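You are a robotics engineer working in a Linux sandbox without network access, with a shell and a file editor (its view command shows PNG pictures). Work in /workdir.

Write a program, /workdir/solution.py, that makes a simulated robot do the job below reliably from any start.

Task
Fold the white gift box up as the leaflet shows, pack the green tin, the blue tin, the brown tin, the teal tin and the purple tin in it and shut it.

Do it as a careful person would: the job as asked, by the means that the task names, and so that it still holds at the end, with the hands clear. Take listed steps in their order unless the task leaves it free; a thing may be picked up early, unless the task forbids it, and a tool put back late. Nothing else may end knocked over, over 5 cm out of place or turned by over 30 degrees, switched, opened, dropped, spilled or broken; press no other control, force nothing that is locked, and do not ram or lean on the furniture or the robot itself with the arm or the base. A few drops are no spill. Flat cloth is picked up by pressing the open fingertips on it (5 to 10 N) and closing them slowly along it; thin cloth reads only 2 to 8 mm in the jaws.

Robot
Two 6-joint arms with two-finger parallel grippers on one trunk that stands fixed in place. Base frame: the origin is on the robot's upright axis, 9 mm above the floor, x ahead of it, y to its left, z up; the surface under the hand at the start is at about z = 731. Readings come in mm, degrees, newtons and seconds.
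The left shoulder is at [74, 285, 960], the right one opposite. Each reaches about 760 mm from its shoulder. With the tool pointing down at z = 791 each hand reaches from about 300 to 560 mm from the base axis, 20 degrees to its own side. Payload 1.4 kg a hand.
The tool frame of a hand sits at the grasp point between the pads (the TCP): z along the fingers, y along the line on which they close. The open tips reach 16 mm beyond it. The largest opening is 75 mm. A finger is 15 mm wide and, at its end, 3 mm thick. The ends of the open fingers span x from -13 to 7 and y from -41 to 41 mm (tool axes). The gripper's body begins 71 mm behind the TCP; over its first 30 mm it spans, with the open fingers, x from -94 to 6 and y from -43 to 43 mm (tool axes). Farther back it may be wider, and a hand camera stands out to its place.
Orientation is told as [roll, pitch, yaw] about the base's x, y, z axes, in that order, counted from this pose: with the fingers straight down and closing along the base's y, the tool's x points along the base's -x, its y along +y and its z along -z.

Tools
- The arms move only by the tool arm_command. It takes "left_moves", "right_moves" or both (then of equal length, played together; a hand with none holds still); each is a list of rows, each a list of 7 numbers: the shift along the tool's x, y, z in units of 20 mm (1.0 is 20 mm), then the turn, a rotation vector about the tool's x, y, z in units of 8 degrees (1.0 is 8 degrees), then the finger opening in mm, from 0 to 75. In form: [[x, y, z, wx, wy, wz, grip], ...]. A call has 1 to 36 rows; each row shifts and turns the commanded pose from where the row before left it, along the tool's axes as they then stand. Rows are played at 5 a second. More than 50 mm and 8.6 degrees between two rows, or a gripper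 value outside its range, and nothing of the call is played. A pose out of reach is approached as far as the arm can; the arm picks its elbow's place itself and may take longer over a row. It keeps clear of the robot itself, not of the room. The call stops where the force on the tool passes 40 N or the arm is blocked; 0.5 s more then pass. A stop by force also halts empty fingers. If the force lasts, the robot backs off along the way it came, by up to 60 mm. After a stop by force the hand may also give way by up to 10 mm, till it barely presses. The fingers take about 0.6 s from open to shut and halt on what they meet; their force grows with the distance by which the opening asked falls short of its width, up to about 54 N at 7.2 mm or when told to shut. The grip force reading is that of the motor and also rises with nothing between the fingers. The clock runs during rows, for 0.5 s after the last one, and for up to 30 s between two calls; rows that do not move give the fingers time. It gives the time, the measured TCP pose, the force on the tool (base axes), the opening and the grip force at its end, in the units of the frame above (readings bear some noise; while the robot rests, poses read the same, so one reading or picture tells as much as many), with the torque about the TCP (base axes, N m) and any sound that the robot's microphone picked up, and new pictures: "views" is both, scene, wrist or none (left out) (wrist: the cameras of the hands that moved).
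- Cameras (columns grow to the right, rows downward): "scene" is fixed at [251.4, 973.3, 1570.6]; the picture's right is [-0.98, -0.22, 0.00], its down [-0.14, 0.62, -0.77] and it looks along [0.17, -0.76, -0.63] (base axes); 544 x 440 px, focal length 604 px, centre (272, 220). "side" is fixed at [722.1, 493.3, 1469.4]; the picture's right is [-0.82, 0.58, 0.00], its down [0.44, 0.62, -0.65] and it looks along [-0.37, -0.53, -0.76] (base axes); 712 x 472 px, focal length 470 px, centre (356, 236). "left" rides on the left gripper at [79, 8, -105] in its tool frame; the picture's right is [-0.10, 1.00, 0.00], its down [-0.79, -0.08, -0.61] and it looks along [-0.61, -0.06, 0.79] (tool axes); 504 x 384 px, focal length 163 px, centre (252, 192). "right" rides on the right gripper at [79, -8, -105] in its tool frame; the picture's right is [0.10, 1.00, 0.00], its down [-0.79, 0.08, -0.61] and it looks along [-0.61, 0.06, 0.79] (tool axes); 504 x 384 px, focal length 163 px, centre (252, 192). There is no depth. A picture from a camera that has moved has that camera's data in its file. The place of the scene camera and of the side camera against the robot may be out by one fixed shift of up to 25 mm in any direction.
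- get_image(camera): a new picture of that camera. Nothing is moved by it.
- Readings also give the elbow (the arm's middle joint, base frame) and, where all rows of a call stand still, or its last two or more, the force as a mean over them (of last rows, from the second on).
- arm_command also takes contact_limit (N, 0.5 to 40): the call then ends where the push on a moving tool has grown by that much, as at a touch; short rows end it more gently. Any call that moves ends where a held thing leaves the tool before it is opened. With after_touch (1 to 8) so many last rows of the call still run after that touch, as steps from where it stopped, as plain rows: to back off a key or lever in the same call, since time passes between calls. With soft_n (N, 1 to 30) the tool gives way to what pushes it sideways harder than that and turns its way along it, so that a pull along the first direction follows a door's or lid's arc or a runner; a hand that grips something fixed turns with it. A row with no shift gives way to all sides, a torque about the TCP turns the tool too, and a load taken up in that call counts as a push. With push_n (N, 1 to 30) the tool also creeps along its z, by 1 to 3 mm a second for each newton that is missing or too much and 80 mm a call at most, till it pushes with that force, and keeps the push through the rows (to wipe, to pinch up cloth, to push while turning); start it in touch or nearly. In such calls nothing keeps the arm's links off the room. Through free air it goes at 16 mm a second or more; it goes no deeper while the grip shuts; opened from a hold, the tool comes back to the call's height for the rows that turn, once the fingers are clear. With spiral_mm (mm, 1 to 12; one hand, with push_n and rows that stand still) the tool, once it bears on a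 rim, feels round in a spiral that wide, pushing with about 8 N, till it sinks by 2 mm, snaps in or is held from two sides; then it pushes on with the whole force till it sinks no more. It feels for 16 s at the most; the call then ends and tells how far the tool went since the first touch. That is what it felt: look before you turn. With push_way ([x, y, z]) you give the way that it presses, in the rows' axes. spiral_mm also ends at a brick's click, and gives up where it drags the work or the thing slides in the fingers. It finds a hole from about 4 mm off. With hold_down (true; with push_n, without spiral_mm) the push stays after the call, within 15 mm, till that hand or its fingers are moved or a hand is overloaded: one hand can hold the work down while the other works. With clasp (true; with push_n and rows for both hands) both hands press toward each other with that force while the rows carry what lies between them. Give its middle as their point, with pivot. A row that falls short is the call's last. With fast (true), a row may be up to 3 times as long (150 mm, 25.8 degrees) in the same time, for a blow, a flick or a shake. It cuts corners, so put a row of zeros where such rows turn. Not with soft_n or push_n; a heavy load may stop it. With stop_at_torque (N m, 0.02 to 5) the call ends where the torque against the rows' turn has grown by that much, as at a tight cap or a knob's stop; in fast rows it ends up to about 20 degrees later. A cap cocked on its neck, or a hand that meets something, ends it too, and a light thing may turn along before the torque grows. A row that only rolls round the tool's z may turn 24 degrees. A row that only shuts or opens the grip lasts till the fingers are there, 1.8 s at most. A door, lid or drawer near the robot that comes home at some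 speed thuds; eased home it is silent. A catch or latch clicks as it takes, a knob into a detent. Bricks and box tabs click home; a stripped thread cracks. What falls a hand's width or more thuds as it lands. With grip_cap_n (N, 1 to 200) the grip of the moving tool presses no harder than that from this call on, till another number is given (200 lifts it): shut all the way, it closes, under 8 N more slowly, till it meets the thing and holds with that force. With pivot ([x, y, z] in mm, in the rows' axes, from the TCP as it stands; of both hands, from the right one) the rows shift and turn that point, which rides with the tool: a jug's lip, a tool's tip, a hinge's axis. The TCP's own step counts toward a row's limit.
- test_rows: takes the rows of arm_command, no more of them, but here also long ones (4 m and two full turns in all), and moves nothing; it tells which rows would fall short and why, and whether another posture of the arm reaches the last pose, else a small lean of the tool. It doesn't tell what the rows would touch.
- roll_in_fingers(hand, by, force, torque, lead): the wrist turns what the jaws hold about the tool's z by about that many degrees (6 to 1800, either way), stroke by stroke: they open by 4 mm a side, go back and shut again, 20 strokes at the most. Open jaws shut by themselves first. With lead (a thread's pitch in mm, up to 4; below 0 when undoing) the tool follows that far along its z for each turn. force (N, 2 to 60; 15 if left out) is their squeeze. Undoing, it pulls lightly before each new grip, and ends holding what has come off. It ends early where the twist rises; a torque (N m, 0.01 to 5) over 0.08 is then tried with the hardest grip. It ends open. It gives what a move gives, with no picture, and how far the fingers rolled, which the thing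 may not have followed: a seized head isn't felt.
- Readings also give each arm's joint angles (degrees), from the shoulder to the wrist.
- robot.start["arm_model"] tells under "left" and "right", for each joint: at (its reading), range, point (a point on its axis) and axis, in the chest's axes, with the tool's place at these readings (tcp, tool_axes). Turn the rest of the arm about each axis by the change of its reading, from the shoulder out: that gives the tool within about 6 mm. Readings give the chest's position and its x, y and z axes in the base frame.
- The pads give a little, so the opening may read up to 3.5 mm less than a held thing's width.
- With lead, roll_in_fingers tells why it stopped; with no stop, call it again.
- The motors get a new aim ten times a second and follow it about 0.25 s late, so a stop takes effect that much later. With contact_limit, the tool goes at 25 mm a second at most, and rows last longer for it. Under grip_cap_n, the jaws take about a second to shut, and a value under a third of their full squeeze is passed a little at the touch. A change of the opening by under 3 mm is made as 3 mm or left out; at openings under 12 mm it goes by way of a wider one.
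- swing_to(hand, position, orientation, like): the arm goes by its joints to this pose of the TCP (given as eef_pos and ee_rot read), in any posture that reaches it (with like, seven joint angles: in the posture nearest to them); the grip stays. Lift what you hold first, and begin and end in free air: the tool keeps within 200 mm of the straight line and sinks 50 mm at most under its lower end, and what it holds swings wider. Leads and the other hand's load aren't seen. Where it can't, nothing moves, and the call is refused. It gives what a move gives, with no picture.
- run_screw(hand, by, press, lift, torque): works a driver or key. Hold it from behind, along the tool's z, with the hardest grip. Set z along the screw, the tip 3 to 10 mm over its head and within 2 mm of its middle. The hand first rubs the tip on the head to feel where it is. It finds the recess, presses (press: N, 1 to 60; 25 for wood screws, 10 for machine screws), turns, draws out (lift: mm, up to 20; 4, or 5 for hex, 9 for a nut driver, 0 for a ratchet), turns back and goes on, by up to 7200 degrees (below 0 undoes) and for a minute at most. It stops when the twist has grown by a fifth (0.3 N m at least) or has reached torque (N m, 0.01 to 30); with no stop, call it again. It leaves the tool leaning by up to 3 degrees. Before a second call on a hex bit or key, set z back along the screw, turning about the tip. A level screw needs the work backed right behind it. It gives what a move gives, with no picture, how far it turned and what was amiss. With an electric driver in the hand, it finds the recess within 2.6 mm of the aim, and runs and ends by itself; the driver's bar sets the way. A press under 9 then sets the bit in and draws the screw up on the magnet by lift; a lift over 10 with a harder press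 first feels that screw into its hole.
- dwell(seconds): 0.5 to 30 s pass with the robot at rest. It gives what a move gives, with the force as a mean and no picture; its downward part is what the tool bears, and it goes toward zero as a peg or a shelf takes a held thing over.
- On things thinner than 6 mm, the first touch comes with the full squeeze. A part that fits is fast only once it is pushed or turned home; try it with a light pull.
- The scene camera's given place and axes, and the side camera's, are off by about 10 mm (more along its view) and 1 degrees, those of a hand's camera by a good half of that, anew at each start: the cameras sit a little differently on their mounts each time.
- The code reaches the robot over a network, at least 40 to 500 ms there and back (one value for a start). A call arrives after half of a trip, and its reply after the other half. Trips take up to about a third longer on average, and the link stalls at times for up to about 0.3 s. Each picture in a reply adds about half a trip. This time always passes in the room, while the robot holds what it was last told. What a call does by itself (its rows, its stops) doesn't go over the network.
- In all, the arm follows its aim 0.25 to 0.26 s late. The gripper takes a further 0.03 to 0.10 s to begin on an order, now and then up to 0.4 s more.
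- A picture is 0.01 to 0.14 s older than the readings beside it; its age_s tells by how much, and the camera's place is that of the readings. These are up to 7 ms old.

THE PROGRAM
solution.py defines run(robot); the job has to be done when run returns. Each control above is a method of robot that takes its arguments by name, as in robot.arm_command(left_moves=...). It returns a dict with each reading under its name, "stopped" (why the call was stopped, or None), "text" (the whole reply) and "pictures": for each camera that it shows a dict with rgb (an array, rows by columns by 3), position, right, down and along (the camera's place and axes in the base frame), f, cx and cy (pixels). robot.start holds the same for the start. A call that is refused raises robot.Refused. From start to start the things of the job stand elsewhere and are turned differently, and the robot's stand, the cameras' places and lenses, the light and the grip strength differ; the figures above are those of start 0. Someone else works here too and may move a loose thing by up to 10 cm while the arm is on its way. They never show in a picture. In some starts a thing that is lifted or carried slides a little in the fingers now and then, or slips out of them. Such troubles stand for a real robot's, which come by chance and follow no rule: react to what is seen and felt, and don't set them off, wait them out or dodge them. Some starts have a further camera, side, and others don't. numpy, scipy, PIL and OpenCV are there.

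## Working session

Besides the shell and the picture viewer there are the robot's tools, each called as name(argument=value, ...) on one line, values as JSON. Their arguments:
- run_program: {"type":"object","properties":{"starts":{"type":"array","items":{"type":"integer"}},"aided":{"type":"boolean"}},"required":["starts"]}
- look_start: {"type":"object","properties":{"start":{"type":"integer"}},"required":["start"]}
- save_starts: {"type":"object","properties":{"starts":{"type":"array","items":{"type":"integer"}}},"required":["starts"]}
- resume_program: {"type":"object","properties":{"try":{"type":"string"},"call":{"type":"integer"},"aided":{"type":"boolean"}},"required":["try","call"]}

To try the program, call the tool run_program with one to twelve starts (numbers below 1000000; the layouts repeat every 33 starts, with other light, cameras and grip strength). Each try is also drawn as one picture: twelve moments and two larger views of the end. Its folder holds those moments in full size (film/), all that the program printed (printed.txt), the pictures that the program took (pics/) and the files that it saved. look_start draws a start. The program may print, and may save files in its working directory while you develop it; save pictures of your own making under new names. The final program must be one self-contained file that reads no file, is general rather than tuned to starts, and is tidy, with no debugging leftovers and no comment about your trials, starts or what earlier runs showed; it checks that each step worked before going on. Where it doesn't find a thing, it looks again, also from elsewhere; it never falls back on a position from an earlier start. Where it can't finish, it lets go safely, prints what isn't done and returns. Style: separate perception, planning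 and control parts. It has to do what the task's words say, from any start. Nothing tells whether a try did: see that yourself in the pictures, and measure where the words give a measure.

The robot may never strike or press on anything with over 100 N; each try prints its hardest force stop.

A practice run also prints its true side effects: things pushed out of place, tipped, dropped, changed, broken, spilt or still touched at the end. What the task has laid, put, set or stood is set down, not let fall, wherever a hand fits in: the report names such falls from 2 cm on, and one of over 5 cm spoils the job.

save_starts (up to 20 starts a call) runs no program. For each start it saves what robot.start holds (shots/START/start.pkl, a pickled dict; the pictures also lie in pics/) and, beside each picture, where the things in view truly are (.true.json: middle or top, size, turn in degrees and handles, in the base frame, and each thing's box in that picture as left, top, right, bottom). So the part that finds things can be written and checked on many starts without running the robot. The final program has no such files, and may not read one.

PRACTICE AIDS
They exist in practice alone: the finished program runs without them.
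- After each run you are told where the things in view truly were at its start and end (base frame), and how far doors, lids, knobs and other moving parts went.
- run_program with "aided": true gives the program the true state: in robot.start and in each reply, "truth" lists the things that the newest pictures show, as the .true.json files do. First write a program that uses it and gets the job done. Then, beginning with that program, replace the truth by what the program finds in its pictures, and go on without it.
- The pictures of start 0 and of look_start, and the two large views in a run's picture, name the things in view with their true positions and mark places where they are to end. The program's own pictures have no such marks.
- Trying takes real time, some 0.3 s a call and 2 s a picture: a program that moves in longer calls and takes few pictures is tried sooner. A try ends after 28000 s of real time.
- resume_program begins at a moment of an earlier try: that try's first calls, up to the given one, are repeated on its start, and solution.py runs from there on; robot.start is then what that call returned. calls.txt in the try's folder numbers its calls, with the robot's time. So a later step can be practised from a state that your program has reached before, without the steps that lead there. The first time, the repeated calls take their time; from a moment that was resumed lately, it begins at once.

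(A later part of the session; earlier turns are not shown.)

```bash
cd /workdir && cat src/g_job.py src/f_ctl.py
```

```text
class Job:
    """Makes the strokes one after another and checks what each has done."""

    ATTEMPTS, ZEALS = 4, (1, 1.15, 1, 0.85, 1.3, 1.1, 1)

    def __init__(self, robot):
        self.rig, self.cameras = Rig(robot), list(robot.start["pictures"])
        self.eyes = [vec(*picture["position"]) for name, picture in robot.start["pictures"].items() if name not in HANDS]
        self.estimator = self.rig.estimator
        self.scene, self.steps = Scene(self.estimator), folding_steps()
        self.engaged, self.tried, self.setbacks, self.doing = [], [], {}, "looking for the box"

    def run(self):
        self.survey()
        for step in self.steps[:-1]:
            self.fold(step)
        self.pack()
        self.check(self.steps[-1])
        self.fold(self.steps[-1])

    # Looking

    def planner(self):
        return Planner(self.scene)

    def look(self, cameras):
        views = [self.rig.view(camera) for camera in cameras]
        for view in views:
            self.scene.follow_box(view)
        return views

    def survey(self):
        for facing in (0, 35, -35):
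            if facing:
                self.rig.play({hand: [Aim(tool_at(apply(self.rig.tool(hand), TIPS), attitude(facing, 15), TIPS), OPEN)]
                               for hand in HANDS[:1]})
            views = [self.rig.view(camera) for camera in self.cameras]
            if self.scene.find_blank(views):
                break
        else:
            raise Trouble("the box is nowhere to be seen")
        self.scene.survey(views)
        for along in ((190, -200), (40, -340)):
            for hand, offset in zip(HANDS, along):
                self.look_over(hand, apply(self.estimator.box(), offset * EY))
            self.scene.survey([self.rig.view(hand) for hand in HANDS])
        self.rest(*HANDS)
        self.scene.survey([self.rig.view(camera) for camera in self.cameras])

    def look_over(self, hand, point):
        """Bring a hand's camera to where it sees across the bench past a point."""
        across, planner = self.scene.bench.frame[:3, 0], self.planner()
        spots = [point + (x, y, height) for height, x, y in product((210, 290), (-30, 30, -90), (0, -70, 70, -140))]
        self.go_to(planner.best(lookouts(planner, point + 190 * across, spots), [hand], self.others()))

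    def check(self, step):
        """Read off the pictures which angles a step has left."""
        views = [self.rig.view(camera) for camera in self.cameras]
        self.scene.read_angles(views, step.scans)
        self.scene.follow_tins(views)

    # Moving

    def others(self):
        planner = self.planner()
        return {other_hand(hand): planner.spheres(hand, self.rig.commanded[hand], self.rig.tool(hand)) for hand in HANDS}

    def go_to(self, choice):
        hand, aim = choice.hand, choice.hover.aim(choice.attitude).placed(self.estimator.box())
        now = self.rig.aim[hand]
        if steps_between(now.tool, aim.tool, 20, 6) > 1:
            way = self.planner().way(hand, now.tool, aim.tool, max(aim.gap, now.gap), self.others()[hand])
            self.rig.play({hand: [Aim(tool, aim.gap) for tool in way[2::3]] + [aim]})

    def rest(self, *hands):
        for hand in hands:
            self.go_to(resting_place(self.planner(), hand, self.eyes, self.others()))

    def make_way(self, choice):
        """Have the other hand wait clear of a stroke."""
        planner, idle = self.planner(), other_hand(choice.hand)
        taken = np.vstack([self.others()[idle], *planner.spheres(choice.hand, planner.commands(choice.hand, choice.tools), choice.tools)])
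        self.go_to(resting_place(planner, idle, self.eyes, {idle: taken}))

    def approach(self, choice):
        """Go to where a stroke begins and make sure that the box is still where it was planned for."""
        before = self.estimator.box()
        self.go_to(choice)
        view = self.look([choice.hand])[0]
        if steps_between(before, self.estimator.box(), 25, 8) > 1:
            raise Trouble("the box has moved")
        return view

    def follow(self, choice, helper=None, partner=None, holding=False):
        """Lead a hand through its marks. A helper braces against its push; a partner moves along with it."""
        rig, paths = self.rig, {}
        movers, braced = [choice] + [partner] * bool(partner), helper and rig.aim[helper.hand]
        self.engaged += movers
        self.tried = [(mover.hand, mover.tools[0]) for mover in movers]
        for marks in zip(*[[mover.hover] + mover.marks for mover in movers]):
            for mover, mark in zip(movers, marks):
                paths.setdefault(mover.hand, []).append(mark.aim(mover.attitude).placed(self.estimator.box()))
            mark, aim = marks[0], paths[choice.hand][-1]
            if helper:
                box, force = self.estimator.box(), mark.support * braced.force - (1 - mark.support / 2) * aim.force * (1, 1, 0)
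                paths.setdefault(helper.hand, []).append(
                    Aim(box @ mark.carry @ inverse(box) @ braced.tool, braced.gap, force, shut=braced.shut))
            if mark.then:
                rig.play(paths, holding)
                paths = {}
            if mark.then == "settle":
                rig.settle(choice.hand)
            elif mark.then == "feel":
                for mover, mark in zip(movers, marks):
                    self.feel(mover, mark)
            elif mark.then == "arrived":
                print("     miss", rig.miss(choice.hand) @ self.estimator.box()[:3, :3])  # DEV
                if rig.miss(choice.hand) @ unit(aim.force) > 12:
                    raise Trouble("something is in the way")
            elif mark.then == "borne":
                print("     miss", rig.miss(choice.hand) @ self.estimator.box()[:3, :3])  # DEV
                if np.abs(rig.miss(choice.hand) @ self.estimator.box()[:3, 1:3]).max() > 6:
                    raise Trouble("the fingertips don't rest where they should")
            elif mark.then == "alone":
                self.let_go(helper)
                helper = None
            elif mark.then == "gripped":
                if rig.gap(choice.hand) < aim.opening() + 0.8:
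                    raise Trouble("there is nothing between the fingers")
            elif mark.then:
                rig.wait(mark.then)
        if paths:
            rig.play(paths)

    def feel(self, choice, mark):
        """Correct the height by fingertips that bear on the bench, going lower if they don't yet."""
        for _ in range(2):
            if self.estimator.feel(choice.hand, self.rig.joints(choice.hand), mark.spot, mark.point[2]) > -3:
                return
            self.rig.play({choice.hand: [mark.aim(choice.attitude).placed(self.estimator.box())]})

    def unload(self, hand):
        """Take the load off a hand where it is."""
        aim = self.rig.aim[hand]
        if aim.force.any():
            idle = Aim(self.rig.tool(hand), aim.gap, shut=aim.shut)
            self.rig.play({hand: [aim.toward(idle, share) for share in (0.4, 0.8, 1)]})

    def let_go(self, choice):
        """Free a hand from what it touches. A tin in its fingers is set down first."""
        hand, rig, box = choice.hand, self.rig, self.estimator.box()
        self.engaged = [other for other in self.engaged if other is not choice]
        self.unload(hand)
        aim, tool = rig.aim[hand], rig.tool(hand)
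        gripping = rig.gap(hand) > aim.opening() + 0.8
        if gripping and hasattr(choice, "goal"):
            tool[2, 3] = box[2, 3] + TIN_HEIGHT - 2
        gap = min(OPEN, rig.gap(hand) + 16) if gripping or 0 < aim.gap < 15 else aim.gap
        away = box[:3, :3] @ choice.away if choice.away else -70 * tool[:3, 2]
        rig.play({hand: [Aim(tool, aim.gap, shut=aim.shut, stride=8), Aim(tool, gap, stride=8), Aim(pose(None, away) @ tool, gap, stride=15)]})

    def clear_hands(self, *first):
        """Free both hands and bring them to rest. A hand that is hindered tries again once the other has gone."""
        engaged = self.engaged[::-1]
        hands = dict.fromkeys([*first, *(choice.hand for choice in engaged), *HANDS])
        moves = ([partial(self.unload, choice.hand) for choice in engaged] + [partial(self.let_go, choice) for choice in engaged]
                 + [partial(self.rest, hand) for hand in hands])
        for _ in range(2):
            moves = [move for move in moves if not self.attempt(move)]

    def attempt(self, *actions):
        """Whether these actions go through, one after another."""
        try:
            for action in actions:
                action()
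        except Trouble as trouble:
            print(f"{self.doing}: {trouble}")
            return False
        return True

    def perform(self, choice, **how):
        self.follow(choice, **how)
        self.engaged = [other for other in self.engaged if other is how.get("helper")]

    # Folding

    def fold(self, step):
        """Try a step till it holds, each time in another way and with another push."""
        for zeal in (*self.ZEALS, None):
            for earlier in () if self.done(step) else step.needs:
                self.fold(earlier)
            if self.done(step):
                return
            self.doing, self.scene.setbacks = step.label, self.setbacks.setdefault(step, [])
            if zeal is None:
                raise Trouble("the fold doesn't hold")
            self.attempt(partial(self.make_room, step), partial(self.make_strokes, step, zeal))
            self.estimator.expect_shift(4, 2)
            self.clear_hands()
            self.check(step)
            if not self.done(step):
                self.setbacks[step] += self.tried
                step.strokes, step.otherwise = step.otherwise, step.strokes

    def done(self, step):
        return step.done(self.estimator.angles(), self.rig.clicks)

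    def make_strokes(self, step, zeal):
        choice, helper, _ = plan_step(self.planner(), step)
        if hasattr(choice, "y"):
            choice.marks = choice.script(helper.y - choice.y)
        choice.marks = [mark.but(force=mark.force * (zeal, zeal, 1)) for mark in choice.marks]
        self.make_way(helper or choice)
        if helper:
            self.approach(helper)
            self.follow(helper)
            self.expect(helper.bends, 6)
        self.approach(choice)
        self.perform(choice, helper=helper)
        self.expect(step.leaves, 6)
        step.silent_turns -= 1
        self.unload(other_hand(choice.hand))
        self.rest(choice.hand)

    def expect(self, angles, spread):
        for name, angle in angles.items():
            self.estimator.expect_angle(name, angle, spread)

    def has_room(self, steps):
        """Whether the first of these steps can be made here, and with it those that work on the same part."""
        together = {raise_front: 3, bend_rim: 2, loosen_lid: 2}.get(steps[0].strokes, 1)
        angles = accumulate([step.leaves for step in steps], lambda bent, more: {**bent, **more}, initial=self.estimator.angles())
        return all(step_cost(Planner(self.scene, angles=bent), step) < FAIR for step, bent in zip(steps[:together], angles))

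    def make_room(self, step):
        """Where a step is hard to make, move the box, and first the tins that are in its way."""
        alike = [later for later in self.steps[self.steps.index(step):] if later.suits == step.suits]
        if self.has_room(alike):
            return
        goal, colours, swept = better_place(self.scene, alike)
        for colour in colours:
            self.move_tin(colour, lambda: tin_parking(self.scene, colour, swept, self.scene.loose[colour]))
        for moves in range(4):
            near = steps_between(self.estimator.box(), goal, 9, 3)
            if near == 1 or moves and near < 4 and self.has_room(alike):
                return
            choice, partner, _ = box_move(self.planner(), goal)
            self.make_way(choice)
            for mover in filter(None, (choice, partner)):
                self.approach(mover)
            self.perform(choice, partner=partner)
            self.estimator.expect_shift(10, 4, goal)
            self.clear_hands(choice.hand)
            self.look(self.cameras)

    # Packing

    def move_tin(self, colour, plan):
        """Make a planned stroke on a tin once the hand's camera has seen it where the plan has it,
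        and see where the stroke has left it."""
        scene = self.scene
        for _ in range(self.ATTEMPTS):
            choice, expected = plan(), scene.loose[colour]
            self.make_way(choice)
            if not scene.sight_tin([self.approach(choice)], colour, expected + square_grid(5, 130)):
                break
            if colour in scene.packed:
                return
            if np.linalg.norm(scene.loose[colour] - expected) < 15:
                choice.marks = choice.script(apply(inverse(self.estimator.box()), scene.loose[colour]))
                self.perform(choice, holding=True)
                goal = apply(self.estimator.box(), choice.goal)
                scene.note_tin(colour, goal)
                if scene.sight_tin(self.look([choice.hand]), colour, goal + square_grid(5, 130)):
                    return
                break
        raise Trouble(f"the {colour} tin isn't where it should be")

    def search_tin(self, colour):
        """Look for a tin afresh, from where the hands wait and then from other places."""
        self.scene.note_tin(colour, None)
        self.scene.follow_tins(self.look(self.cameras))
        for hand, along in (("right", -200), ("right", 0), ("right", -340), ("left", 0), ("left", 190)):
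            if colour in {**self.scene.loose, **self.scene.packed}:
                return
            with suppress(Trouble):
                self.rest(other_hand(hand))
                self.look_over(hand, apply(self.estimator.box(), (-40, along, 0)))
                self.scene.follow_tins(self.look(self.cameras))

    def pack(self):
        scene, failures = self.scene, dict.fromkeys(TIN_HUES, 0)
        for _ in range(len(TIN_HUES) * self.ATTEMPTS):
            if len(scene.packed) == len(TIN_HUES):
                return self.clear_hands()
            front = apply(self.estimator.box(), (-40, -150, 0))
            colour = min((name for name in TIN_HUES if name not in scene.packed),
                         key=lambda name: 150 * failures[name] + np.linalg.norm(scene.loose.get(name, front) - front))
            self.doing, scene.setbacks = f"packing the {colour} tin", self.setbacks.setdefault(colour, [])
            if colour not in scene.loose or not self.attempt(partial(self.move_tin, colour, partial(tin_packing, scene, colour))):
                failures[colour] += 1
                scene.setbacks += self.tried
                self.clear_hands()
                self.search_tin(colour)
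        raise Trouble("it can't be got into the box")


def run(robot):
    job = Job(robot)
    try:
        job.run()
    except (Trouble, robot.Refused) as trouble:
        print(f"Not done from {job.doing} on: {trouble}")
        with suppress(robot.Refused):
            job.clear_hands()

# ---------------------------------------------------------------------------
# Control
# ---------------------------------------------------------------------------

class Rig:
    """Turns aims into rows, making up for the arms' errors, friction and softness."""

    def __init__(self, robot):
        self.robot, self.reply, self.stop, self.clicks = robot, robot.start, None, 0
        self.arms = {name: ArmModel(name, robot.start) for name in HANDS}
        self.estimator = Estimator(self.arms)
        self.commanded = {name: tool_reading(self.reply, name) for name in HANDS}
        self.lag = {name: np.zeros(6) for name in HANDS}
        self.trim = {name: np.zeros(6) for name in HANDS}
        self.aim = {name: Aim(self.tool(name), self.gap(name)) for name in HANDS}
        self.wanted = {name: self.joints(name) for name in HANDS}

    def load(self, name):
        """Torques (N m) that bear on the joints, from how far they trail their commands."""
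        read, commanded = self.arms[name].solve(np.array([tool_reading(self.reply, name), self.commanded[name]]))[0]
        return ArmModel.STIFFNESS * (read - commanded)

    def joints(self, name):
        return self.arms[name].solve(tool_reading(self.reply, name))[0] + ArmModel.FLEX * self.load(name)

    def tool(self, name):
        return self.estimator.tool(name, self.joints(name))

    def gap(self, name):
        return self.reply[name + "_finger_gap"]

    def force(self, name):
        """The force on the fingertips that best explains the load on the joints."""
        arm, weights = self.arms[name], 1 / (ArmModel.FRICTION * ArmModel.STIFFNESS)
        rates = arm.levers(self.joints(name))[0]
        return np.linalg.lstsq(rates * weights[:, None], self.load(name) * weights, rcond=None)[0]

    def view(self, camera):
        pictures = self.reply.get("pictures") or {}
        if camera not in pictures:
            pictures = self._listen(self.robot.get_image(camera=camera))["pictures"]
        return View(camera, pictures[camera], {name: self.joints(name) for name in HANDS},
                    {name: self.gap(name) for name in HANDS})

    def _command_for(self, name, aim):
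        arm, joints = self.arms[name], self.estimator.readings_for(name, aim.tool)
        travel = joints - self.wanted[name]
        self.wanted[name] = joints
        self.lag[name] = np.clip(self.lag[name] + travel / 0.3, -1, 1)
        self.trim[name] *= np.exp(-np.abs(travel).max() / 10)
        return arm.chain(joints + arm.FRICTION * self.lag[name] + self.trim[name]
                         + arm.give(joints, aim.force, aim.torque))[0]

    def _send(self, orders):
        """Play orders, each a commanded pose and an opening for each moving hand. Gives those that a stop left over."""
        moves, poses, before = {}, dict(self.commanded), {name: self.joints(name) for name in orders[0]}
        for order in orders:
            for name, (there, gap) in order.items():
                here, poses[name] = poses[name], there
                row = [*apply(inverse(here), there[:3, 3]) / 20, *rotation_between(here, there) / 8, gap]
                moves.setdefault(name + "_moves", []).append([float(value) for value in row])
        verdict = self._listen(self.robot.test_rows(**moves))["text"]
        if "would fall short" in verdict:
            raise self._broken_off(verdict)
        self.commanded = poses
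        self._take(self.robot.arm_command(**moves))
        for name, joints in before.items():
            self.estimator.arm_moved(name, np.abs(self.joints(name) - joints).max())
        if not self.stop:
            return []
        idle = {name: (poses[name], self.aim[name].opening()) for name in HANDS}
        row = re.search(r"row (\d+)", self.stop)
        return [{**idle, **order} for order in orders[min(int(row[1]) if row else 36, len(orders)) - 1:]]

    def _listen(self, reply):
        self.clicks += reply["text"].count("click")
        return reply

    def _take(self, reply):
        """After any stop, the next rows of both hands count from where they are."""
        self.reply, self.stop = self._listen(reply), reply["stopped"] or "".join(re.findall(".*out of reach.*", reply["text"]))
        if self.stop:
            self.commanded = {name: tool_reading(reply, name) for name in HANDS}

    def _broken_off(self, reason):
        """Take the hands' present state as their aims."""
        self.aim = {name: Aim(self.tool(name), self.gap(name), self.force(name), shut=self.gap(name) < CARD)
                    for name in HANDS}
        self.trim = {name: np.zeros(6) for name in HANDS}
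        return Trouble(reason)

    @staticmethod
    def _eased(poses, order, millimetres):
        """Orders that lead from these poses to an order in small enough steps."""
        count = max(steps_between(poses[name], goal, millimetres, 8.4) for name, (goal, _) in order.items())
        return [{name: (blend(poses[name], goal, k / count), gap) for name, (goal, gap) in order.items()}
                for k in range(1, count + 1)]

    def play(self, paths, holding=False):
        """Lead each hand through its aims. Card that slides between the fingers is reported
        as a lost load, which only counts when `holding`."""
        orders, poses = [], dict(self.commanded)
        for leg in range(max(map(len, paths.values()))):
            ends = {name: path[min(leg, len(path) - 1)] for name, path in paths.items()}
            count = max(max(steps_between(self.aim[name].tool, end.tool, end.stride, 7.5),
                            int(np.ceil(abs(end.gap - self.aim[name].gap) / end.stride))) for name, end in ends.items())
            for k in range(1, count + 1):
                aims = {name: self.aim[name].toward(end, k / count) for name, end in ends.items()}
                order = {name: (self._command_for(name, aim), aim.opening()) for name, aim in aims.items()}
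                orders += self._eased(poses, order, 48)
                poses.update({name: goal for name, (goal, _) in order.items()})
            self.aim.update(ends)
        stops = 0
        while orders:
            rest, orders = self._send(orders[:36]), orders[36:]
            if rest:
                stops += 1
                if holding or stops > 6 or "held thing" not in self.stop:
                    raise self._broken_off(self.stop)
                orders = self._eased(self.commanded, rest[0], 20) + [{**rest[0], **order} for order in rest[1:] + orders]

    def wait(self, seconds):
        self._take(self.robot.dwell(seconds=seconds))
        if self.stop:
            raise self._broken_off(self.stop)

    def miss(self, name):
        return apply(self.aim[name].tool, (0, 0, FINGER_END)) - apply(self.tool(name), (0, 0, FINGER_END))

    def settle(self, name, tolerance=1.5, tries=3):
        """Take out what friction has left between a free hand and its aim."""
        for _ in range(tries):
            if np.linalg.norm(self.miss(name)) < tolerance:
                return
            self.trim[name] += 0.7 * np.clip(self.wanted[name] - self.joints(name), -2, 2)
            self.play({name: [self.aim[name]]})
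```

```bash
cd /workdir && cat src/e_plan.py; cat t_bp.py; cat pl.py
```

```text
# ---------------------------------------------------------------------------
# Planning
# ---------------------------------------------------------------------------

class Trouble(Exception):
    """A step can't be carried out."""


class OutOfReach(Trouble):
    """There is no room or reach for a step as things stand."""


class Aim:
    """Where a tool truly is to be, its opening, and the force (N) and torque (N m) that its fingertips exert."""

    def __init__(self, tool, gap, force=(0, 0, 0), torque=(0, 0, 0), shut=False, stride=30):
        self.tool, self.gap, self.force, self.torque = tool, gap, vec(*force), vec(*torque)
        self.shut, self.stride = shut, stride

    def opening(self):
        return 0.0 if self.shut else np.clip(self.gap, 0, OPEN)

    def toward(self, other, share):
        return Aim(blend(self.tool, other.tool, share), self.gap + share * (other.gap - self.gap),
                   self.force + share * (other.force - self.force), self.torque + share * (other.torque - self.torque),
                   other.shut, other.stride)

    def placed(self, frame):
        return Aim(frame @ self.tool, self.gap, frame[:3, :3] @ self.force, frame[:3, :3] @ self.torque,
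                   self.shut, self.stride)


class Mark:
    """One moment of a stroke, in box axes: a spot of the hand lies on a point, the hand is swung
    from the attitude that the planner picks for the stroke, and some creases have new angles.
    `carry` is how far the box has been moved by then, `stride` the longest step on the way there, and `support`
    the share of its force that a helping hand keeps. `then` is what follows: so many seconds of rest, a correction
    ("settle", "feel"), a check ("gripped", "arrived", "borne") or the helper's leaving ("alone")."""

    SHUT_TIPS = np.array([(x, side * y, z) for side in (1, -1)
                          for x, y, z in ((5.7, 2, FINGER_END), (-8, 2, FINGER_END), (6.5, 4.5, 0), (-20, 4.5, 0))])

    def __init__(self, point, spot, gap, force=(0, 0, 0), **more):
        self.point, self.spot, self.gap, self.force = vec(*point), vec(*spot), gap, vec(*force)
        self.swing, self.carry, self.torque, self.angles = np.eye(3), np.eye(4), np.zeros(3), {}
        self.shut, self.against, self.stride, self.then, self.support = False, None, 30, None, 1.0
        vars(self).update(more)

    def but(self, **changes):
        return Mark(**{**vars(self), **changes})

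    def tools(self, attitudes):
        tools = np.zeros(attitudes.shape[:-2] + (4, 4))
        tools[..., :3, :3] = self.swing @ attitudes
        tools[..., :3, 3] = self.point - tools[..., :3, :3] @ self.spot
        tools[..., 3, 3] = 1
        if self.against is not None:
            bulge = (self.against @ tools[..., :3, :3] @ (self.SHUT_TIPS - self.spot).T).max(-1)
            tools[..., :3, 3] -= bulge[..., None] * self.against
        return self.carry @ tools

    def aim(self, attitude):
        return Aim(self.tools(attitude), self.gap, self.force, self.torque, self.shut, self.stride)


def ending(marks, then):
    return marks[:-1] + [marks[-1].but(then=then)]


class Option:
    """One way to make a stroke: its marks, the attitudes to choose from (with what each costs),
    and the panels that the fingers may come close to. It begins at least at the height `hover`,
    and its key marks are the ones checked for room."""

    def __init__(self, marks, attitudes, touching=tuple(PANELS), cost=0.0, hover=75, **details):
        self.hover = marks[0].but(point=np.maximum(marks[0].point, (-1e4, -1e4, hover)), stride=30, then=None)
        self.marks, self.touching, self.details = marks, touching, {"away": None, "bends": {}, **details}
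        self.attitudes, self.costs = attitudes[0], attitudes[1] + cost
        marks = [self.hover] + marks
        traits = np.array([np.r_[apply(mark.carry, mark.point) - mark.spot, 4 * mark.force, mark.gap / 2,
                                 130 * (mark.carry[:3, :3] @ mark.swing).ravel()] for mark in marks])
        self.keys = [marks[index] for index in corners_of(traits, 14)]


def corners_of(line, tolerance):
    """Indices of the points that a polyline needs to keep its shape."""
    if len(line) < 3:
        return list(range(len(line)))
    chord, offsets = line[-1] - line[0], line - line[0]
    strays = np.linalg.norm(offsets - np.clip(offsets @ chord / (chord @ chord + 1e-9), 0, 1)[:, None] * chord, axis=1)
    split = strays.argmax() if strays.max() > tolerance else len(line) // 2
    if strays.max() <= tolerance and np.linalg.norm(chord[:3]) < 80:
        return [0, len(line) - 1]
    return corners_of(line[:split + 1], tolerance)[:-1] + [split + k for k in corners_of(line[split:], tolerance)]


def attitudes(facings, pitches, rolls=(0,), cost=lambda facing, pitch, roll: (pitch / 80) ** 2 + (roll / 60) ** 2):
    grid = [(facing, pitch, roll) for facing in facings for pitch in pitches for roll in rolls]
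    turns = Rotation.from_euler("ZXY", [(facing, roll, -pitch) for facing, pitch, roll in grid], degrees=True)
    return turns.as_matrix() @ np.diag([-1.0, 1, -1]), np.array([cost(*angles) for angles in grid])


def block_distance(points, low, high):
    return np.linalg.norm(np.maximum(0, np.maximum(low - points, points - high)), axis=-1)


def sphere_gaps(centres, radii, others):
    """Least gap between each set of spheres and the other spheres (x, y, z, radius)."""
    if not len(others):
        return np.full(centres.shape[:-2], 1e3)
    squares = (centres ** 2).sum(-1)[..., None] - 2 * centres @ others[:, :3].T + (others[:, :3] ** 2).sum(1)
    return (np.sqrt(np.maximum(squares, 0)) - radii[:, None] - others[:, 3]).min((-1, -2))


class Planner:
    """Picks hand attitudes and ways that stay in reach and clear of the robot, the room and the box."""

    TRUNK = [CHEST, (vec(-80, -25, 0), vec(-15, 25, 1500)),
             (vec(0, 245, 850), vec(120, 355, 1005)), (vec(0, -355, 850), vec(120, -245, 1005))]
    ARMS_APART, MOST_GIVE = 12, 21
    TRAVEL_ROOM = {"reach": 8, "box": 26, "bench": 26, "trunk": 6, "tins": 22, "things": 16, "other arm": 10}

    def __init__(self, scene, without=(), box=None, angles=None):
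        self.estimator, self.arms, self.bench, self.setbacks = scene.estimator, scene.estimator.arms, scene.bench, scene.setbacks
        self.tins = tin_spheres(scene.tins(without))
        self.box = self.estimator.box() if box is None else box
        self.angles = self.estimator.angles() if angles is None else angles

    def commands(self, hand, tools, mark=None):
        """The poses that have to be commanded, which are what the robot checks against itself."""
        arm, joints = self.arms[hand], self.estimator.readings_for(hand, tools)
        if mark:
            joints = joints + arm.give(joints, self.box[:3, :3] @ mark.force, self.box[:3, :3] @ mark.torque)
        return arm.chain(joints)[0]

    def spheres(self, hand, commands, tools):
        """The room that an arm takes up, where it is commanded to be and where it is."""
        (commanded, actual), radii = self.arms[hand].hull(np.array([commands, tools]), OPEN)
        centres = np.concatenate([commanded, actual], -2)
        return np.concatenate([centres, np.r_[radii, radii - 8][:, None] + 0 * centres[..., :1]], -1)

    def clearances(self, hand, tools, gap, mark=None, touching=(), others=()):
        """How far (mm) tool poses stay from each kind of hindrance."""
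        arm, commands = self.arms[hand], self.commands(hand, tools, mark)
        centres, radii = arm.hull(tools, gap)
        depth = arm.hand_hull(gap)[:, 2]
        count, bulky = len(depth), depth < (-35 if touching else 50)
        frames, to_box = panel_frames({**self.angles, **(mark.angles if mark else {})}), np.full(len(tools), 1e3)
        for name, panel in PANELS.items():
            local = apply(inverse(self.box @ (mark.carry if mark else np.eye(4)) @ frames[name]), centres)
            gaps = block_distance(local, panel.outline.min(0), panel.outline.max(0)) - np.minimum(radii, 42) - CARD / 2
            if name in touching:
                gaps[:, np.flatnonzero(~bulky)] = 1e3
            to_box = np.minimum(to_box, gaps.min(1))
        checked = arm.hull(commands, OPEN)[0]
        own = np.linalg.norm(checked[:, :count, None] - checked[:, None, -4:], axis=-1) - radii[:count, None] - radii[-4:]
        trunk = [(block_distance(checked, *block) - radii)[:, :count + 3].min(1) for block in self.TRUNK]
        pressing = mark is not None and mark.force[2] < 0 and mark.point[2] < 10
        (joints, margins), readings = arm.solve(np.array([tools, commands])), self.estimator.readings_for(hand, tools)
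        return {"edge": self.bench.inset(tools[:, :3] @ (*(mark.spot if mark else TIPS), 1)) - 5 + 1e3 * (not pressing),
                "reach": np.minimum(margins.min(0) - 2, 4 * (self.MOST_GIVE - np.abs(joints[1] - readings).max(-1))),
                "box": to_box,
                "bench": (centres[..., 2] - radii)[:, np.flatnonzero(bulky)].min(1) - self.box[2, 3] - 2,
                "trunk": np.min(trunk + [own.min((1, 2))], 0) - 12,
                "tins": sphere_gaps(centres[:, :count], radii[:count], self.tins) - 2,
                "things": (self.bench.room(centres) - np.minimum(radii, 42)).min(1) - 2,
                "other arm": sphere_gaps(checked, radii, others) - self.ARMS_APART}

    @staticmethod
    def strain(clearances):
        """A cost that grows as clearances shrink, and steeply where they are used up."""
        scales = {"edge": 5, "reach": 6, "box": 4, "bench": 4, "trunk": 10, "tins": 6, "things": 8, "other arm": 14}
        return sum(np.exp(-np.maximum(gap, 0) / scales[kind]) + np.maximum(-gap, 0) for kind, gap in clearances.items())

    def misgivings(self, hand, tools):
        """A cost for strokes that begin much like one that has gone wrong."""
        return sum(1.5 * np.exp(-(((tools - tool)[:, :3] / (0.5, 0.5, 0.5, 60)) ** 2).sum((1, 2)))
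                   for name, tool in self.setbacks if name == hand)

    def rank(self, options, hands=HANDS, others=None, keep=40):
        """The best choices of option, hand and attitude, cheapest first."""
        choices = []
        for option, hand in product(options, hands):
            tools = np.array([self.box @ mark.tools(option.attitudes) for mark in option.keys])
            alive, least = np.flatnonzero(self.arms[hand].solve(tools)[1].min(0) > 2), {}
            for mark, at_mark in zip(option.keys, tools):
                if len(alive):
                    here = self.clearances(hand, at_mark[alive], mark.gap, mark, option.touching,
                                           (others or {}).get(hand, ()))
                    fair = np.min(list(here.values()), 0) > -6
                    least = {kind: np.minimum(gap, least.get(kind, gap))[fair] for kind, gap in here.items()}
                    alive = alive[fair]
            if len(alive):
                total = option.costs[alive] + self.strain(least) + self.misgivings(hand, tools[0, alive])
                choices += [SimpleNamespace(hand=hand, attitude=option.attitudes[alive[k]], cost=total[k],
                                            hover=option.hover, marks=option.marks, keys=option.keys,
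                                            tools=tools[:, alive[k]],
                                            least={kind: gap[k] for kind, gap in least.items()},  # DEV
                                            **option.details) for k in np.argsort(total)[:keep]]
        return sorted(choices, key=lambda choice: choice.cost)

    def best(self, options, hands=HANDS, others=None):
        choices = self.rank(options, hands, others, keep=1)
        if not choices:
            raise OutOfReach("no hand can get there")
        return choices[0]

    def best_alone(self, options):
        choice = self.best(options)
        return choice, None, choice.cost

    def best_pair(self, options, helpers, mismatch=lambda choice, helper: 0.0):
        """The cheapest pair of a stroke and a helping pose of the other hand that keep clear of each other;
        gives the two and their cost."""
        choices, helping, best = self.rank(options, keep=6), self.rank(helpers), (None, None, 14)
        for hand, other in (HANDS, HANDS[::-1]):
            mates = [helper for helper in helping if helper.hand == other][:400]
            if not mates:
                continue
            tools = np.array([mate.tools[-1] for mate in mates])
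            hulls = self.spheres(other, self.commands(other, tools, mates[0].marks[-1]), tools)
            for choice in [choice for choice in choices if choice.hand == hand][:40]:
                total = choice.cost + np.array([mate.cost + mismatch(choice, mate) for mate in mates])
                alive, gaps = np.arange(len(mates)), np.full(len(mates), 1e3)
                for tool, mark in zip(choice.tools[::-1], choice.keys[::-1]):
                    alive = alive[(total + self.strain({"other arm": gaps}))[alive] < best[2] - 0.03]
                    if len(alive):
                        spheres = np.column_stack(self.arms[hand].hull(self.commands(hand, tool, mark), OPEN))
                        gaps[alive] = np.minimum(gaps[alive], sphere_gaps(hulls[alive, :, :3], hulls[0, :, 3], spheres)
                                                 - self.ARMS_APART)
                total += self.strain({"other arm": gaps})
                if len(alive) and total[alive].min() < best[2]:
                    index = alive[total[alive].argmin()]
                    choice.least["other arm"] = gaps[index]  # DEV
                    best = (choice, mates[index], total[index])
        if best[0] is None:
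            raise OutOfReach("the two hands can't get there together")
        return best

    def way(self, hand, start, goal, gap, others):
        """Tool poses along a clear way between two poses, straight in joint space between a few corners."""
        arm, random = self.arms[hand], np.random.default_rng(0)
        first, last = arm.solve(start)[0], arm.solve(goal)[0]

        def rate(corners):
            corners = [first, *corners, last]
            joints = np.vstack([np.linspace(a, b, int(np.abs((b - a) * (1, 1, 1, 0.6, 0.5, 0.3)).max() / 1.5) + 2)[1:]
                                for a, b in zip(corners, corners[1:])])
            tools = arm.chain(joints)[0]
            gone = np.cumsum(np.linalg.norm(np.diff(np.vstack([first, joints]), axis=0), axis=1))
            share = np.minimum(1, np.minimum(gone, gone[-1] - gone) / 14)
            gaps = self.clearances(hand, tools, gap, others=others)
            nearer_end = (gone > gone[-1] / 2).astype(int)
            short = sum(np.maximum(0, room - (1 - share) * np.maximum(0, room + 2 - ends[kind][nearer_end]) - gaps[kind])
                        for kind, room in self.TRAVEL_ROOM.items())
            return short.max() + 0.1 * short.mean() + gone[-1] / 60, short.max(), corners[1:-1], tools

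        def raised(tool, height):
            return np.clip(arm.solve(pose(None, (0, 0, height)) @ tool)[0], *inside)

        ends = self.clearances(hand, np.array([start, goal]), gap, others=others)
        if min(gaps[1] for gaps in ends.values()) < -12:
            raise Trouble(f"the {hand} hand has no room")
        inside = arm.limits[:, 0] + 6, arm.limits[:, 1] - 6
        best = rate([])
        if best[1] > 1:
            top = max(start[2, 3], goal[2, 3])
            best = min([best] + [rate([raised(start, level - start[2, 3]), raised(goal, level - goal[2, 3])])
                                 for level in top + vec(0, 30, 70, 130)], key=lambda rated: rated[0])
        for attempt in range(400):
            if best[1] < 2 + attempt / 50:
                return best[3]
            corners = best[2] or [first + (last - first) * share for share in (0.3, 0.7)]
            size = random.choice([3, 8, 20]) * vec(1, 1, 1, 1.3, 1.3, 2)
            shared = random.normal(size=6) * size
            best = min(best, rate([np.clip(corner + shared * random.integers(2) + 0.5 * random.normal(size=6) * size,
                                           *inside) for corner in corners]), key=lambda rated: rated[0])
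        raise Trouble(f"the {hand} hand has no clear way")
exec(open('/workdir/pl.py').read().split("if __name__")[0])
S,E,c=ck(sys.argv[1],int(sys.argv[2]));k=int(sys.argv[2])
_sc=step_cost;_bm=box_move
def step_cost(p,s):
    r=_sc(p,s)
    if s is ST[k]: print('\n',f0([*p.box[:2,3],azimuth(p.box[:3,0])]),end=' ')
    print(f'{r:.1f}',end=' ');return r
def box_move(p,g):
    try: r=_bm(p,g);print(f'move {r[2]:.1f}',end='');return r
    except Trouble as t: print('nomove',end='');raise
try: r=better_place(S,[s for s in ST[k:] if s.suits==ST[k].suits]);print('\n=>',f0([*r[0][:2,3],azimuth(r[0][:3,0])]),r[1])
except Trouble as t: print(t)
exec(open('/workdir/dev.py').read())
exec(open('/workdir/exp/harness.py').read().split('class Spy')[0])
def ck(run,k):
    c=pickle.load(open(f'/workdir/runs/{run}/{k}.ck','rb'));E=Estimator({h:ArmModel(h,c['start']) for h in HANDS});E.state,E.covariance=c['E']
    S=Scene(E);B=S.bench=Bench.__new__(Bench);B.frame=c['frame'];B.distances=c['dist'].astype('f4');S.loose,S.packed=c['tins'];return S,E,c
ST=folding_steps()
if __name__=='__main__' and len(sys.argv)>3:
  for run in sys.argv[3:]:
    S,E,c=ck(run,sys.argv[1]);a=E.angles();print(run,f0(E.part('place')))
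    for i in range(int(sys.argv[1]),int(sys.argv[2])+1):
        try: x,h,cost=plan_step(Planner(S,angles=a),ST[i]);print('  ',i,f'{cost:.1f}',fpr(x),'|',h and fpr(h))
        except Trouble as t: print('  ',i,t)
        a={**a,**ST[i].leaves}
```

```bash
cd /workdir && grep -n "CHEST" src/*.py && cat src/c_box.py && cat ed.py && timeout 500 python3 t_bp.py 099_start77 0 | tail -50
```

```text
src/b_arm.py:9:CHEST = vec((-160, -450, 800), (160, 450, 850))
src/d_see.py:301:        faces = (CHEST + vec([-8], [8]) - inverse(to_camera)[:3, 3])[:, None, None] / (rays @ to_camera[:3, :3] + 1e-9)
src/d_seeb.py:68:        taken = ndimage.binary_opening(~clear & (local[..., 0] > 10) & (points[..., 0] > CHEST[1, 0] + 30), np.ones((4, 6)))
src/e_plan.py:120:    TRUNK = [CHEST, (vec(-80, -25, 0), vec(-15, 25, 1500)),
src/e_tsteps.py:70:    if planner.angles["back"] < 20 and lid[:, 0].min() < CHEST[1, 0] + 10:
src/e_tsteps.py:108:        room = np.minimum(bench.room(points), block_distance(points, *CHEST) - 10).min(1)

# ---------------------------------------------------------------------------
# Box model.  Box axes: origin on the bench under the middle of the floor,
# y from the front wall toward the lid, z up.
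# ---------------------------------------------------------------------------

CARD = 3.0
HALF_WIDTH, HALF_DEPTH, WALL = 91.5, 96.5, 43.0
EAR_HINGE, LID_HINGE, FLAP_HINGE, WING_HINGE = 93.3, 139.5, 322.7, 87.7


class Panel:
    """A stiff piece of the blank. Its outline runs anticlockwise as it lies flat;
    the last edge (last corner to first) is the crease that joins it to its parent."""

    def __init__(self, parent, outline, free_edges):
        self.parent = parent
        self.outline = np.array([(x, y, CARD / 2) for x, y in outline])
        self.free_edges = free_edges
        self.hinge = (self.outline[0] + self.outline[-1]) / 2
        self.axis = unit(self.outline[0] - self.outline[-1])

    def mirrored(self, parent):
        last = len(self.outline) - 2
        return Panel(parent, [(-x, y) for x, y, _ in self.outline[::-1]], [last - i for i in self.free_edges])


def both_halves(half):
    return half + [(-x, y) for x, y in half[::-1]]


def cut_blank():
    side = Panel("floor", [(91.5, -93.3), (135, -93.3), (135, 93.3), (91.5, 93.3)], [1])
    front_ear = Panel("side+", [(95.2, -93.3), (95.2, -149.3), (123, -149.3), (133.4, -129.5), (133.4, -93.3)], [0, 1, 2, 3])
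    back_ear = Panel("side+", [(133.4, 93.3), (133.4, 124), (123.3, 144), (95.2, 144), (95.2, 93.3)], [0, 1, 2, 3])
    wing = Panel("lid", [(87.7, 145), (102, 152.5), (113, 165), (123.3, 184), (123.3, 304), (87.7, 319)], [0, 1, 2, 3, 4])
    return {
        "floor": Panel(None, both_halves([(91.5, -96.5), (91.5, 96.5)]), []),
        "side+": side, "side-": side.mirrored("floor"),
        "front ear+": front_ear, "front ear-": front_ear.mirrored("side-"),
        "back ear+": back_ear, "back ear-": back_ear.mirrored("side-"),
        "front": Panel("floor", both_halves([(-93.3, -96.5), (-93.3, -139.5)]), [0, 2]),
        "rim": Panel("front", both_halves([(-89.5, -139.5), (-89.5, -146.3)]), [0, 2]),
        "inner": Panel("rim", both_halves([(-89.5, -146.3), (-87.3, -187), (-68, -187), (-66, -190.3), (-35, -190.3),
                                           (-33, -187)]), [0, 1, 3, 5, 7, 9, 10]),
        "back": Panel("floor", both_halves([(91.5, 96.5), (91.5, 139.5)]), [0, 2]),
        "lid": Panel("back", both_halves([(87.7, 139.5), (87.7, 322.7)]), []),
        "wing+": wing, "wing-": wing.mirrored("lid"),
        "flap": Panel("lid", both_halves([(83, 322.7), (71, 358)]), [0, 1, 2]),
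    }


PANELS = cut_blank()
CREASES = [name for name in PANELS if name != "floor"]
SLOTS = [(-69, -32, -92.2, -87.8), (32, 69, -92.2, -87.8)]


def panel_frames(angles):
    """Where each panel of the flat blank has gone, given the crease angles."""
    frames = {"floor": np.eye(4)}
    for name in CREASES:
        panel = PANELS[name]
        frames[name] = frames[panel.parent] @ about(panel.hinge, panel.axis, angles.get(name, 0.0))
    return frames

import glob,re
def _find(old):
    fs=[f for f in glob.glob('/workdir/src/*.py') if old in open(f).read()]
    assert len(fs)==1 and open(fs[0]).read().count(old)==1,(old,fs)
    return fs[0],open(fs[0]).read()
def sub(old,new):
    f,s=_find(old);open(f,'w').write(s.replace(old,new))
def redef(head,new):
    """replace the def/class that begins with head (incl. indentation) by new"""
    f,s=_find('\n'+head);a=s.index('\n'+head)+1;ind=len(head)-len(head.lstrip())
    m=re.compile(r'\n\n+ {0,%d}\S'%ind).search(s,a);b=m.start() if m else len(s.rstrip('\n'))
    open(f,'w').write(s[:a]+new.strip('\n')+s[b:] if new else s[:a].rstrip('\n')+s[b:])

 [318 174 23] 14.0 14.0 14.0 14.0 14.0 14.0 14.0 14.0 14.0 14.0 14.0 14.0 14.0 nomove
 [358 49 15] 14.0 14.0 14.0 14.0 14.0 14.0 14.0 14.0 14.0 14.0 14.0 14.0 14.0 nomove
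 [318 124 15] 14.0 14.0 14.0 14.0 14.0 14.0 14.0 14.0 14.0 14.0 14.0 14.0 14.0 nomove
 [378 74 23] 14.0 14.0 14.0 14.0 14.0 14.0 14.0 14.0 14.0 14.0 14.0 14.0 14.0 nomove
 [338 174 31] 14.0 14.0 14.0 14.0 14.0 14.0 14.0 14.0 14.0 14.0 14.0 14.0 14.0 nomove
 [298 49 7] 14.0 14.0 14.0 14.0 14.0 14.0 14.0 14.0 14.0 14.0 14.0 14.0 14.0 nomove
 [418 99 31] 14.0 14.0 14.0 14.0 14.0 14.0 14.0 14.0 14.0 14.0 14.0 14.0 14.0 nomove
 [338 24 7] 14.0 2.5 1.2 1.7 14.0 0.5 0.8 0.6 6.3 1.0 0.4 1.1 0.0 nomove
 [358 124 23] 14.0 14.0 14.0 14.0 14.0 14.0 14.0 14.0 14.0 14.0 14.0 14.0 14.0 nomove
 [358 -1 23] 14.0 14.0 14.0 14.0 14.0 14.0 14.0 14.0 14.0 14.0 14.0 14.0 14.0 nomove
 [278 174 15] 14.0 14.0 14.0 14.0 14.0 14.0 14.0 14.0 14.0 14.0 14.0 14.0 14.0 nomove
 [298 99 23] 14.0 14.0 14.0 14.0 14.0 14.0 14.0 14.0 14.0 14.0 14.0 14.0 14.0 nomove
 [378 149 31] 14.0 14.0 14.0 14.0 14.0 14.0 14.0 14.0 14.0 14.0 14.0 14.0 14.0 nomove
 [298 224 23] 14.0 14.0 14.0 14.0 14.0 14.0 14.0 14.0 14.0 14.0 14.0 14.0 14.0 nomove
 [378 49 31] 14.0 14.0 14.0 14.0 14.0 14.0 14.0 14.0 14.0 14.0 14.0 14.0 14.0 nomove
 [318 149 39] 14.0 14.0 14.0 14.0 14.0 14.0 14.0 14.0 14.0 14.0 14.0 14.0 14.0 nomove
 [278 99 7] 14.0 14.0 14.0 14.0 14.0 14.0 14.0 14.0 14.0 14.0 14.0 14.0 14.0 nomove
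 [318 24 23] 14.0 14.0 14.0 14.0 14.0 14.0 14.0 14.0 14.0 14.0 14.0 14.0 14.0 nomove
 [418 74 31] 14.0 14.0 14.0 14.0 14.0 14.0 14.0 14.0 14.0 14.0 14.0 14.0 14.0 nomove
 [338 199 31] 14.0 14.0 14.0 14.0 14.0 14.0 14.0 14.0 14.0 14.0 14.0 14.0 14.0 nomove
 [298 24 7] 14.0 14.0 14.0 14.0 14.0 14.0 14.0 14.0 14.0 14.0 14.0 14.0 14.0 nomove
 [338 74 15] 14.0 14.0 14.0 14.0 14.0 14.0 14.0 14.0 14.0 14.0 14.0 14.0 14.0 nomove
 [258 149 7] 14.0 14.0 14.0 14.0 14.0 14.0 14.0 14.0 14.0 14.0 14.0 14.0 14.0 nomove
 [338 74 31] 14.0 14.0 14.0 14.0 14.0 14.0 14.0 14.0 14.0 14.0 14.0 14.0 14.0 nomove
 [318 249 31] 14.0 14.0 14.0 14.0 14.0 14.0 14.0 14.0 14.0 14.0 14.0 14.0 14.0 nomove
 [278 49 23] 14.0 14.0 14.0 14.0 14.0 14.0 14.0 14.0 14.0 14.0 14.0 14.0 14.0 nomove
 [278 174 31] 14.0 14.0 14.0 14.0 14.0 14.0 14.0 14.0 14.0 14.0 14.0 14.0 14.0 nomove
 [398 124 31] 14.0 14.0 14.0 14.0 14.0 14.0 14.0 14.0 14.0 14.0 14.0 14.0 14.0 nomove
 [278 74 -1] 14.0 14.0 14.0 14.0 14.0 14.0 14.0 14.0 14.0 14.0 14.0 14.0 14.0 nomove
 [338 -1 15] 14.0 14.0 14.0 14.0 14.0 14.0 14.0 14.0 14.0 14.0 14.0 14.0 14.0 nomove
 [358 24 39] 14.0 14.0 14.0 14.0 14.0 14.0 14.0 14.0 14.0 14.0 14.0 14.0 14.0 nomove
 [338 174 47] 14.0 14.0 14.0 14.0 14.0 14.0 14.0 14.0 14.0 14.0 14.0 14.0 14.0 nomove
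 [318 -26 31] 14.0 14.0 14.0 14.0 14.0 14.0 14.0 14.0 14.0 14.0 14.0 14.0 14.0 nomove
 [338 149 23] 14.0 14.0 14.0 14.0 14.0 14.0 14.0 14.0 14.0 14.0 14.0 14.0 14.0 nomove
 [258 224 15] 14.0 14.0 14.0 14.0 14.0 14.0 14.0 14.0 14.0 14.0 14.0 14.0 14.0 nomove
 [398 74 47] 14.0 14.0 14.0 14.0 14.0 14.0 14.0 14.0 14.0 14.0 14.0 14.0 14.0 nomove
 [378 49 23] 14.0 14.0 14.0 14.0 14.0 14.0 14.0 14.0 14.0 14.0 14.0 14.0 14.0 nomove
 [298 149 15] 14.0 14.0 14.0 14.0 14.0 14.0 14.0 14.0 14.0 14.0 14.0 14.0 14.0 nomove
 [318 -1 7] 14.0 14.0 14.0 14.0 14.0 14.0 14.0 14.0 14.0 14.0 14.0 14.0 14.0 nomove
 [338 124 39] 14.0 14.0 14.0 14.0 14.0 14.0 14.0 14.0 14.0 14.0 14.0 14.0 14.0 nomovethere is no better place for the box
```

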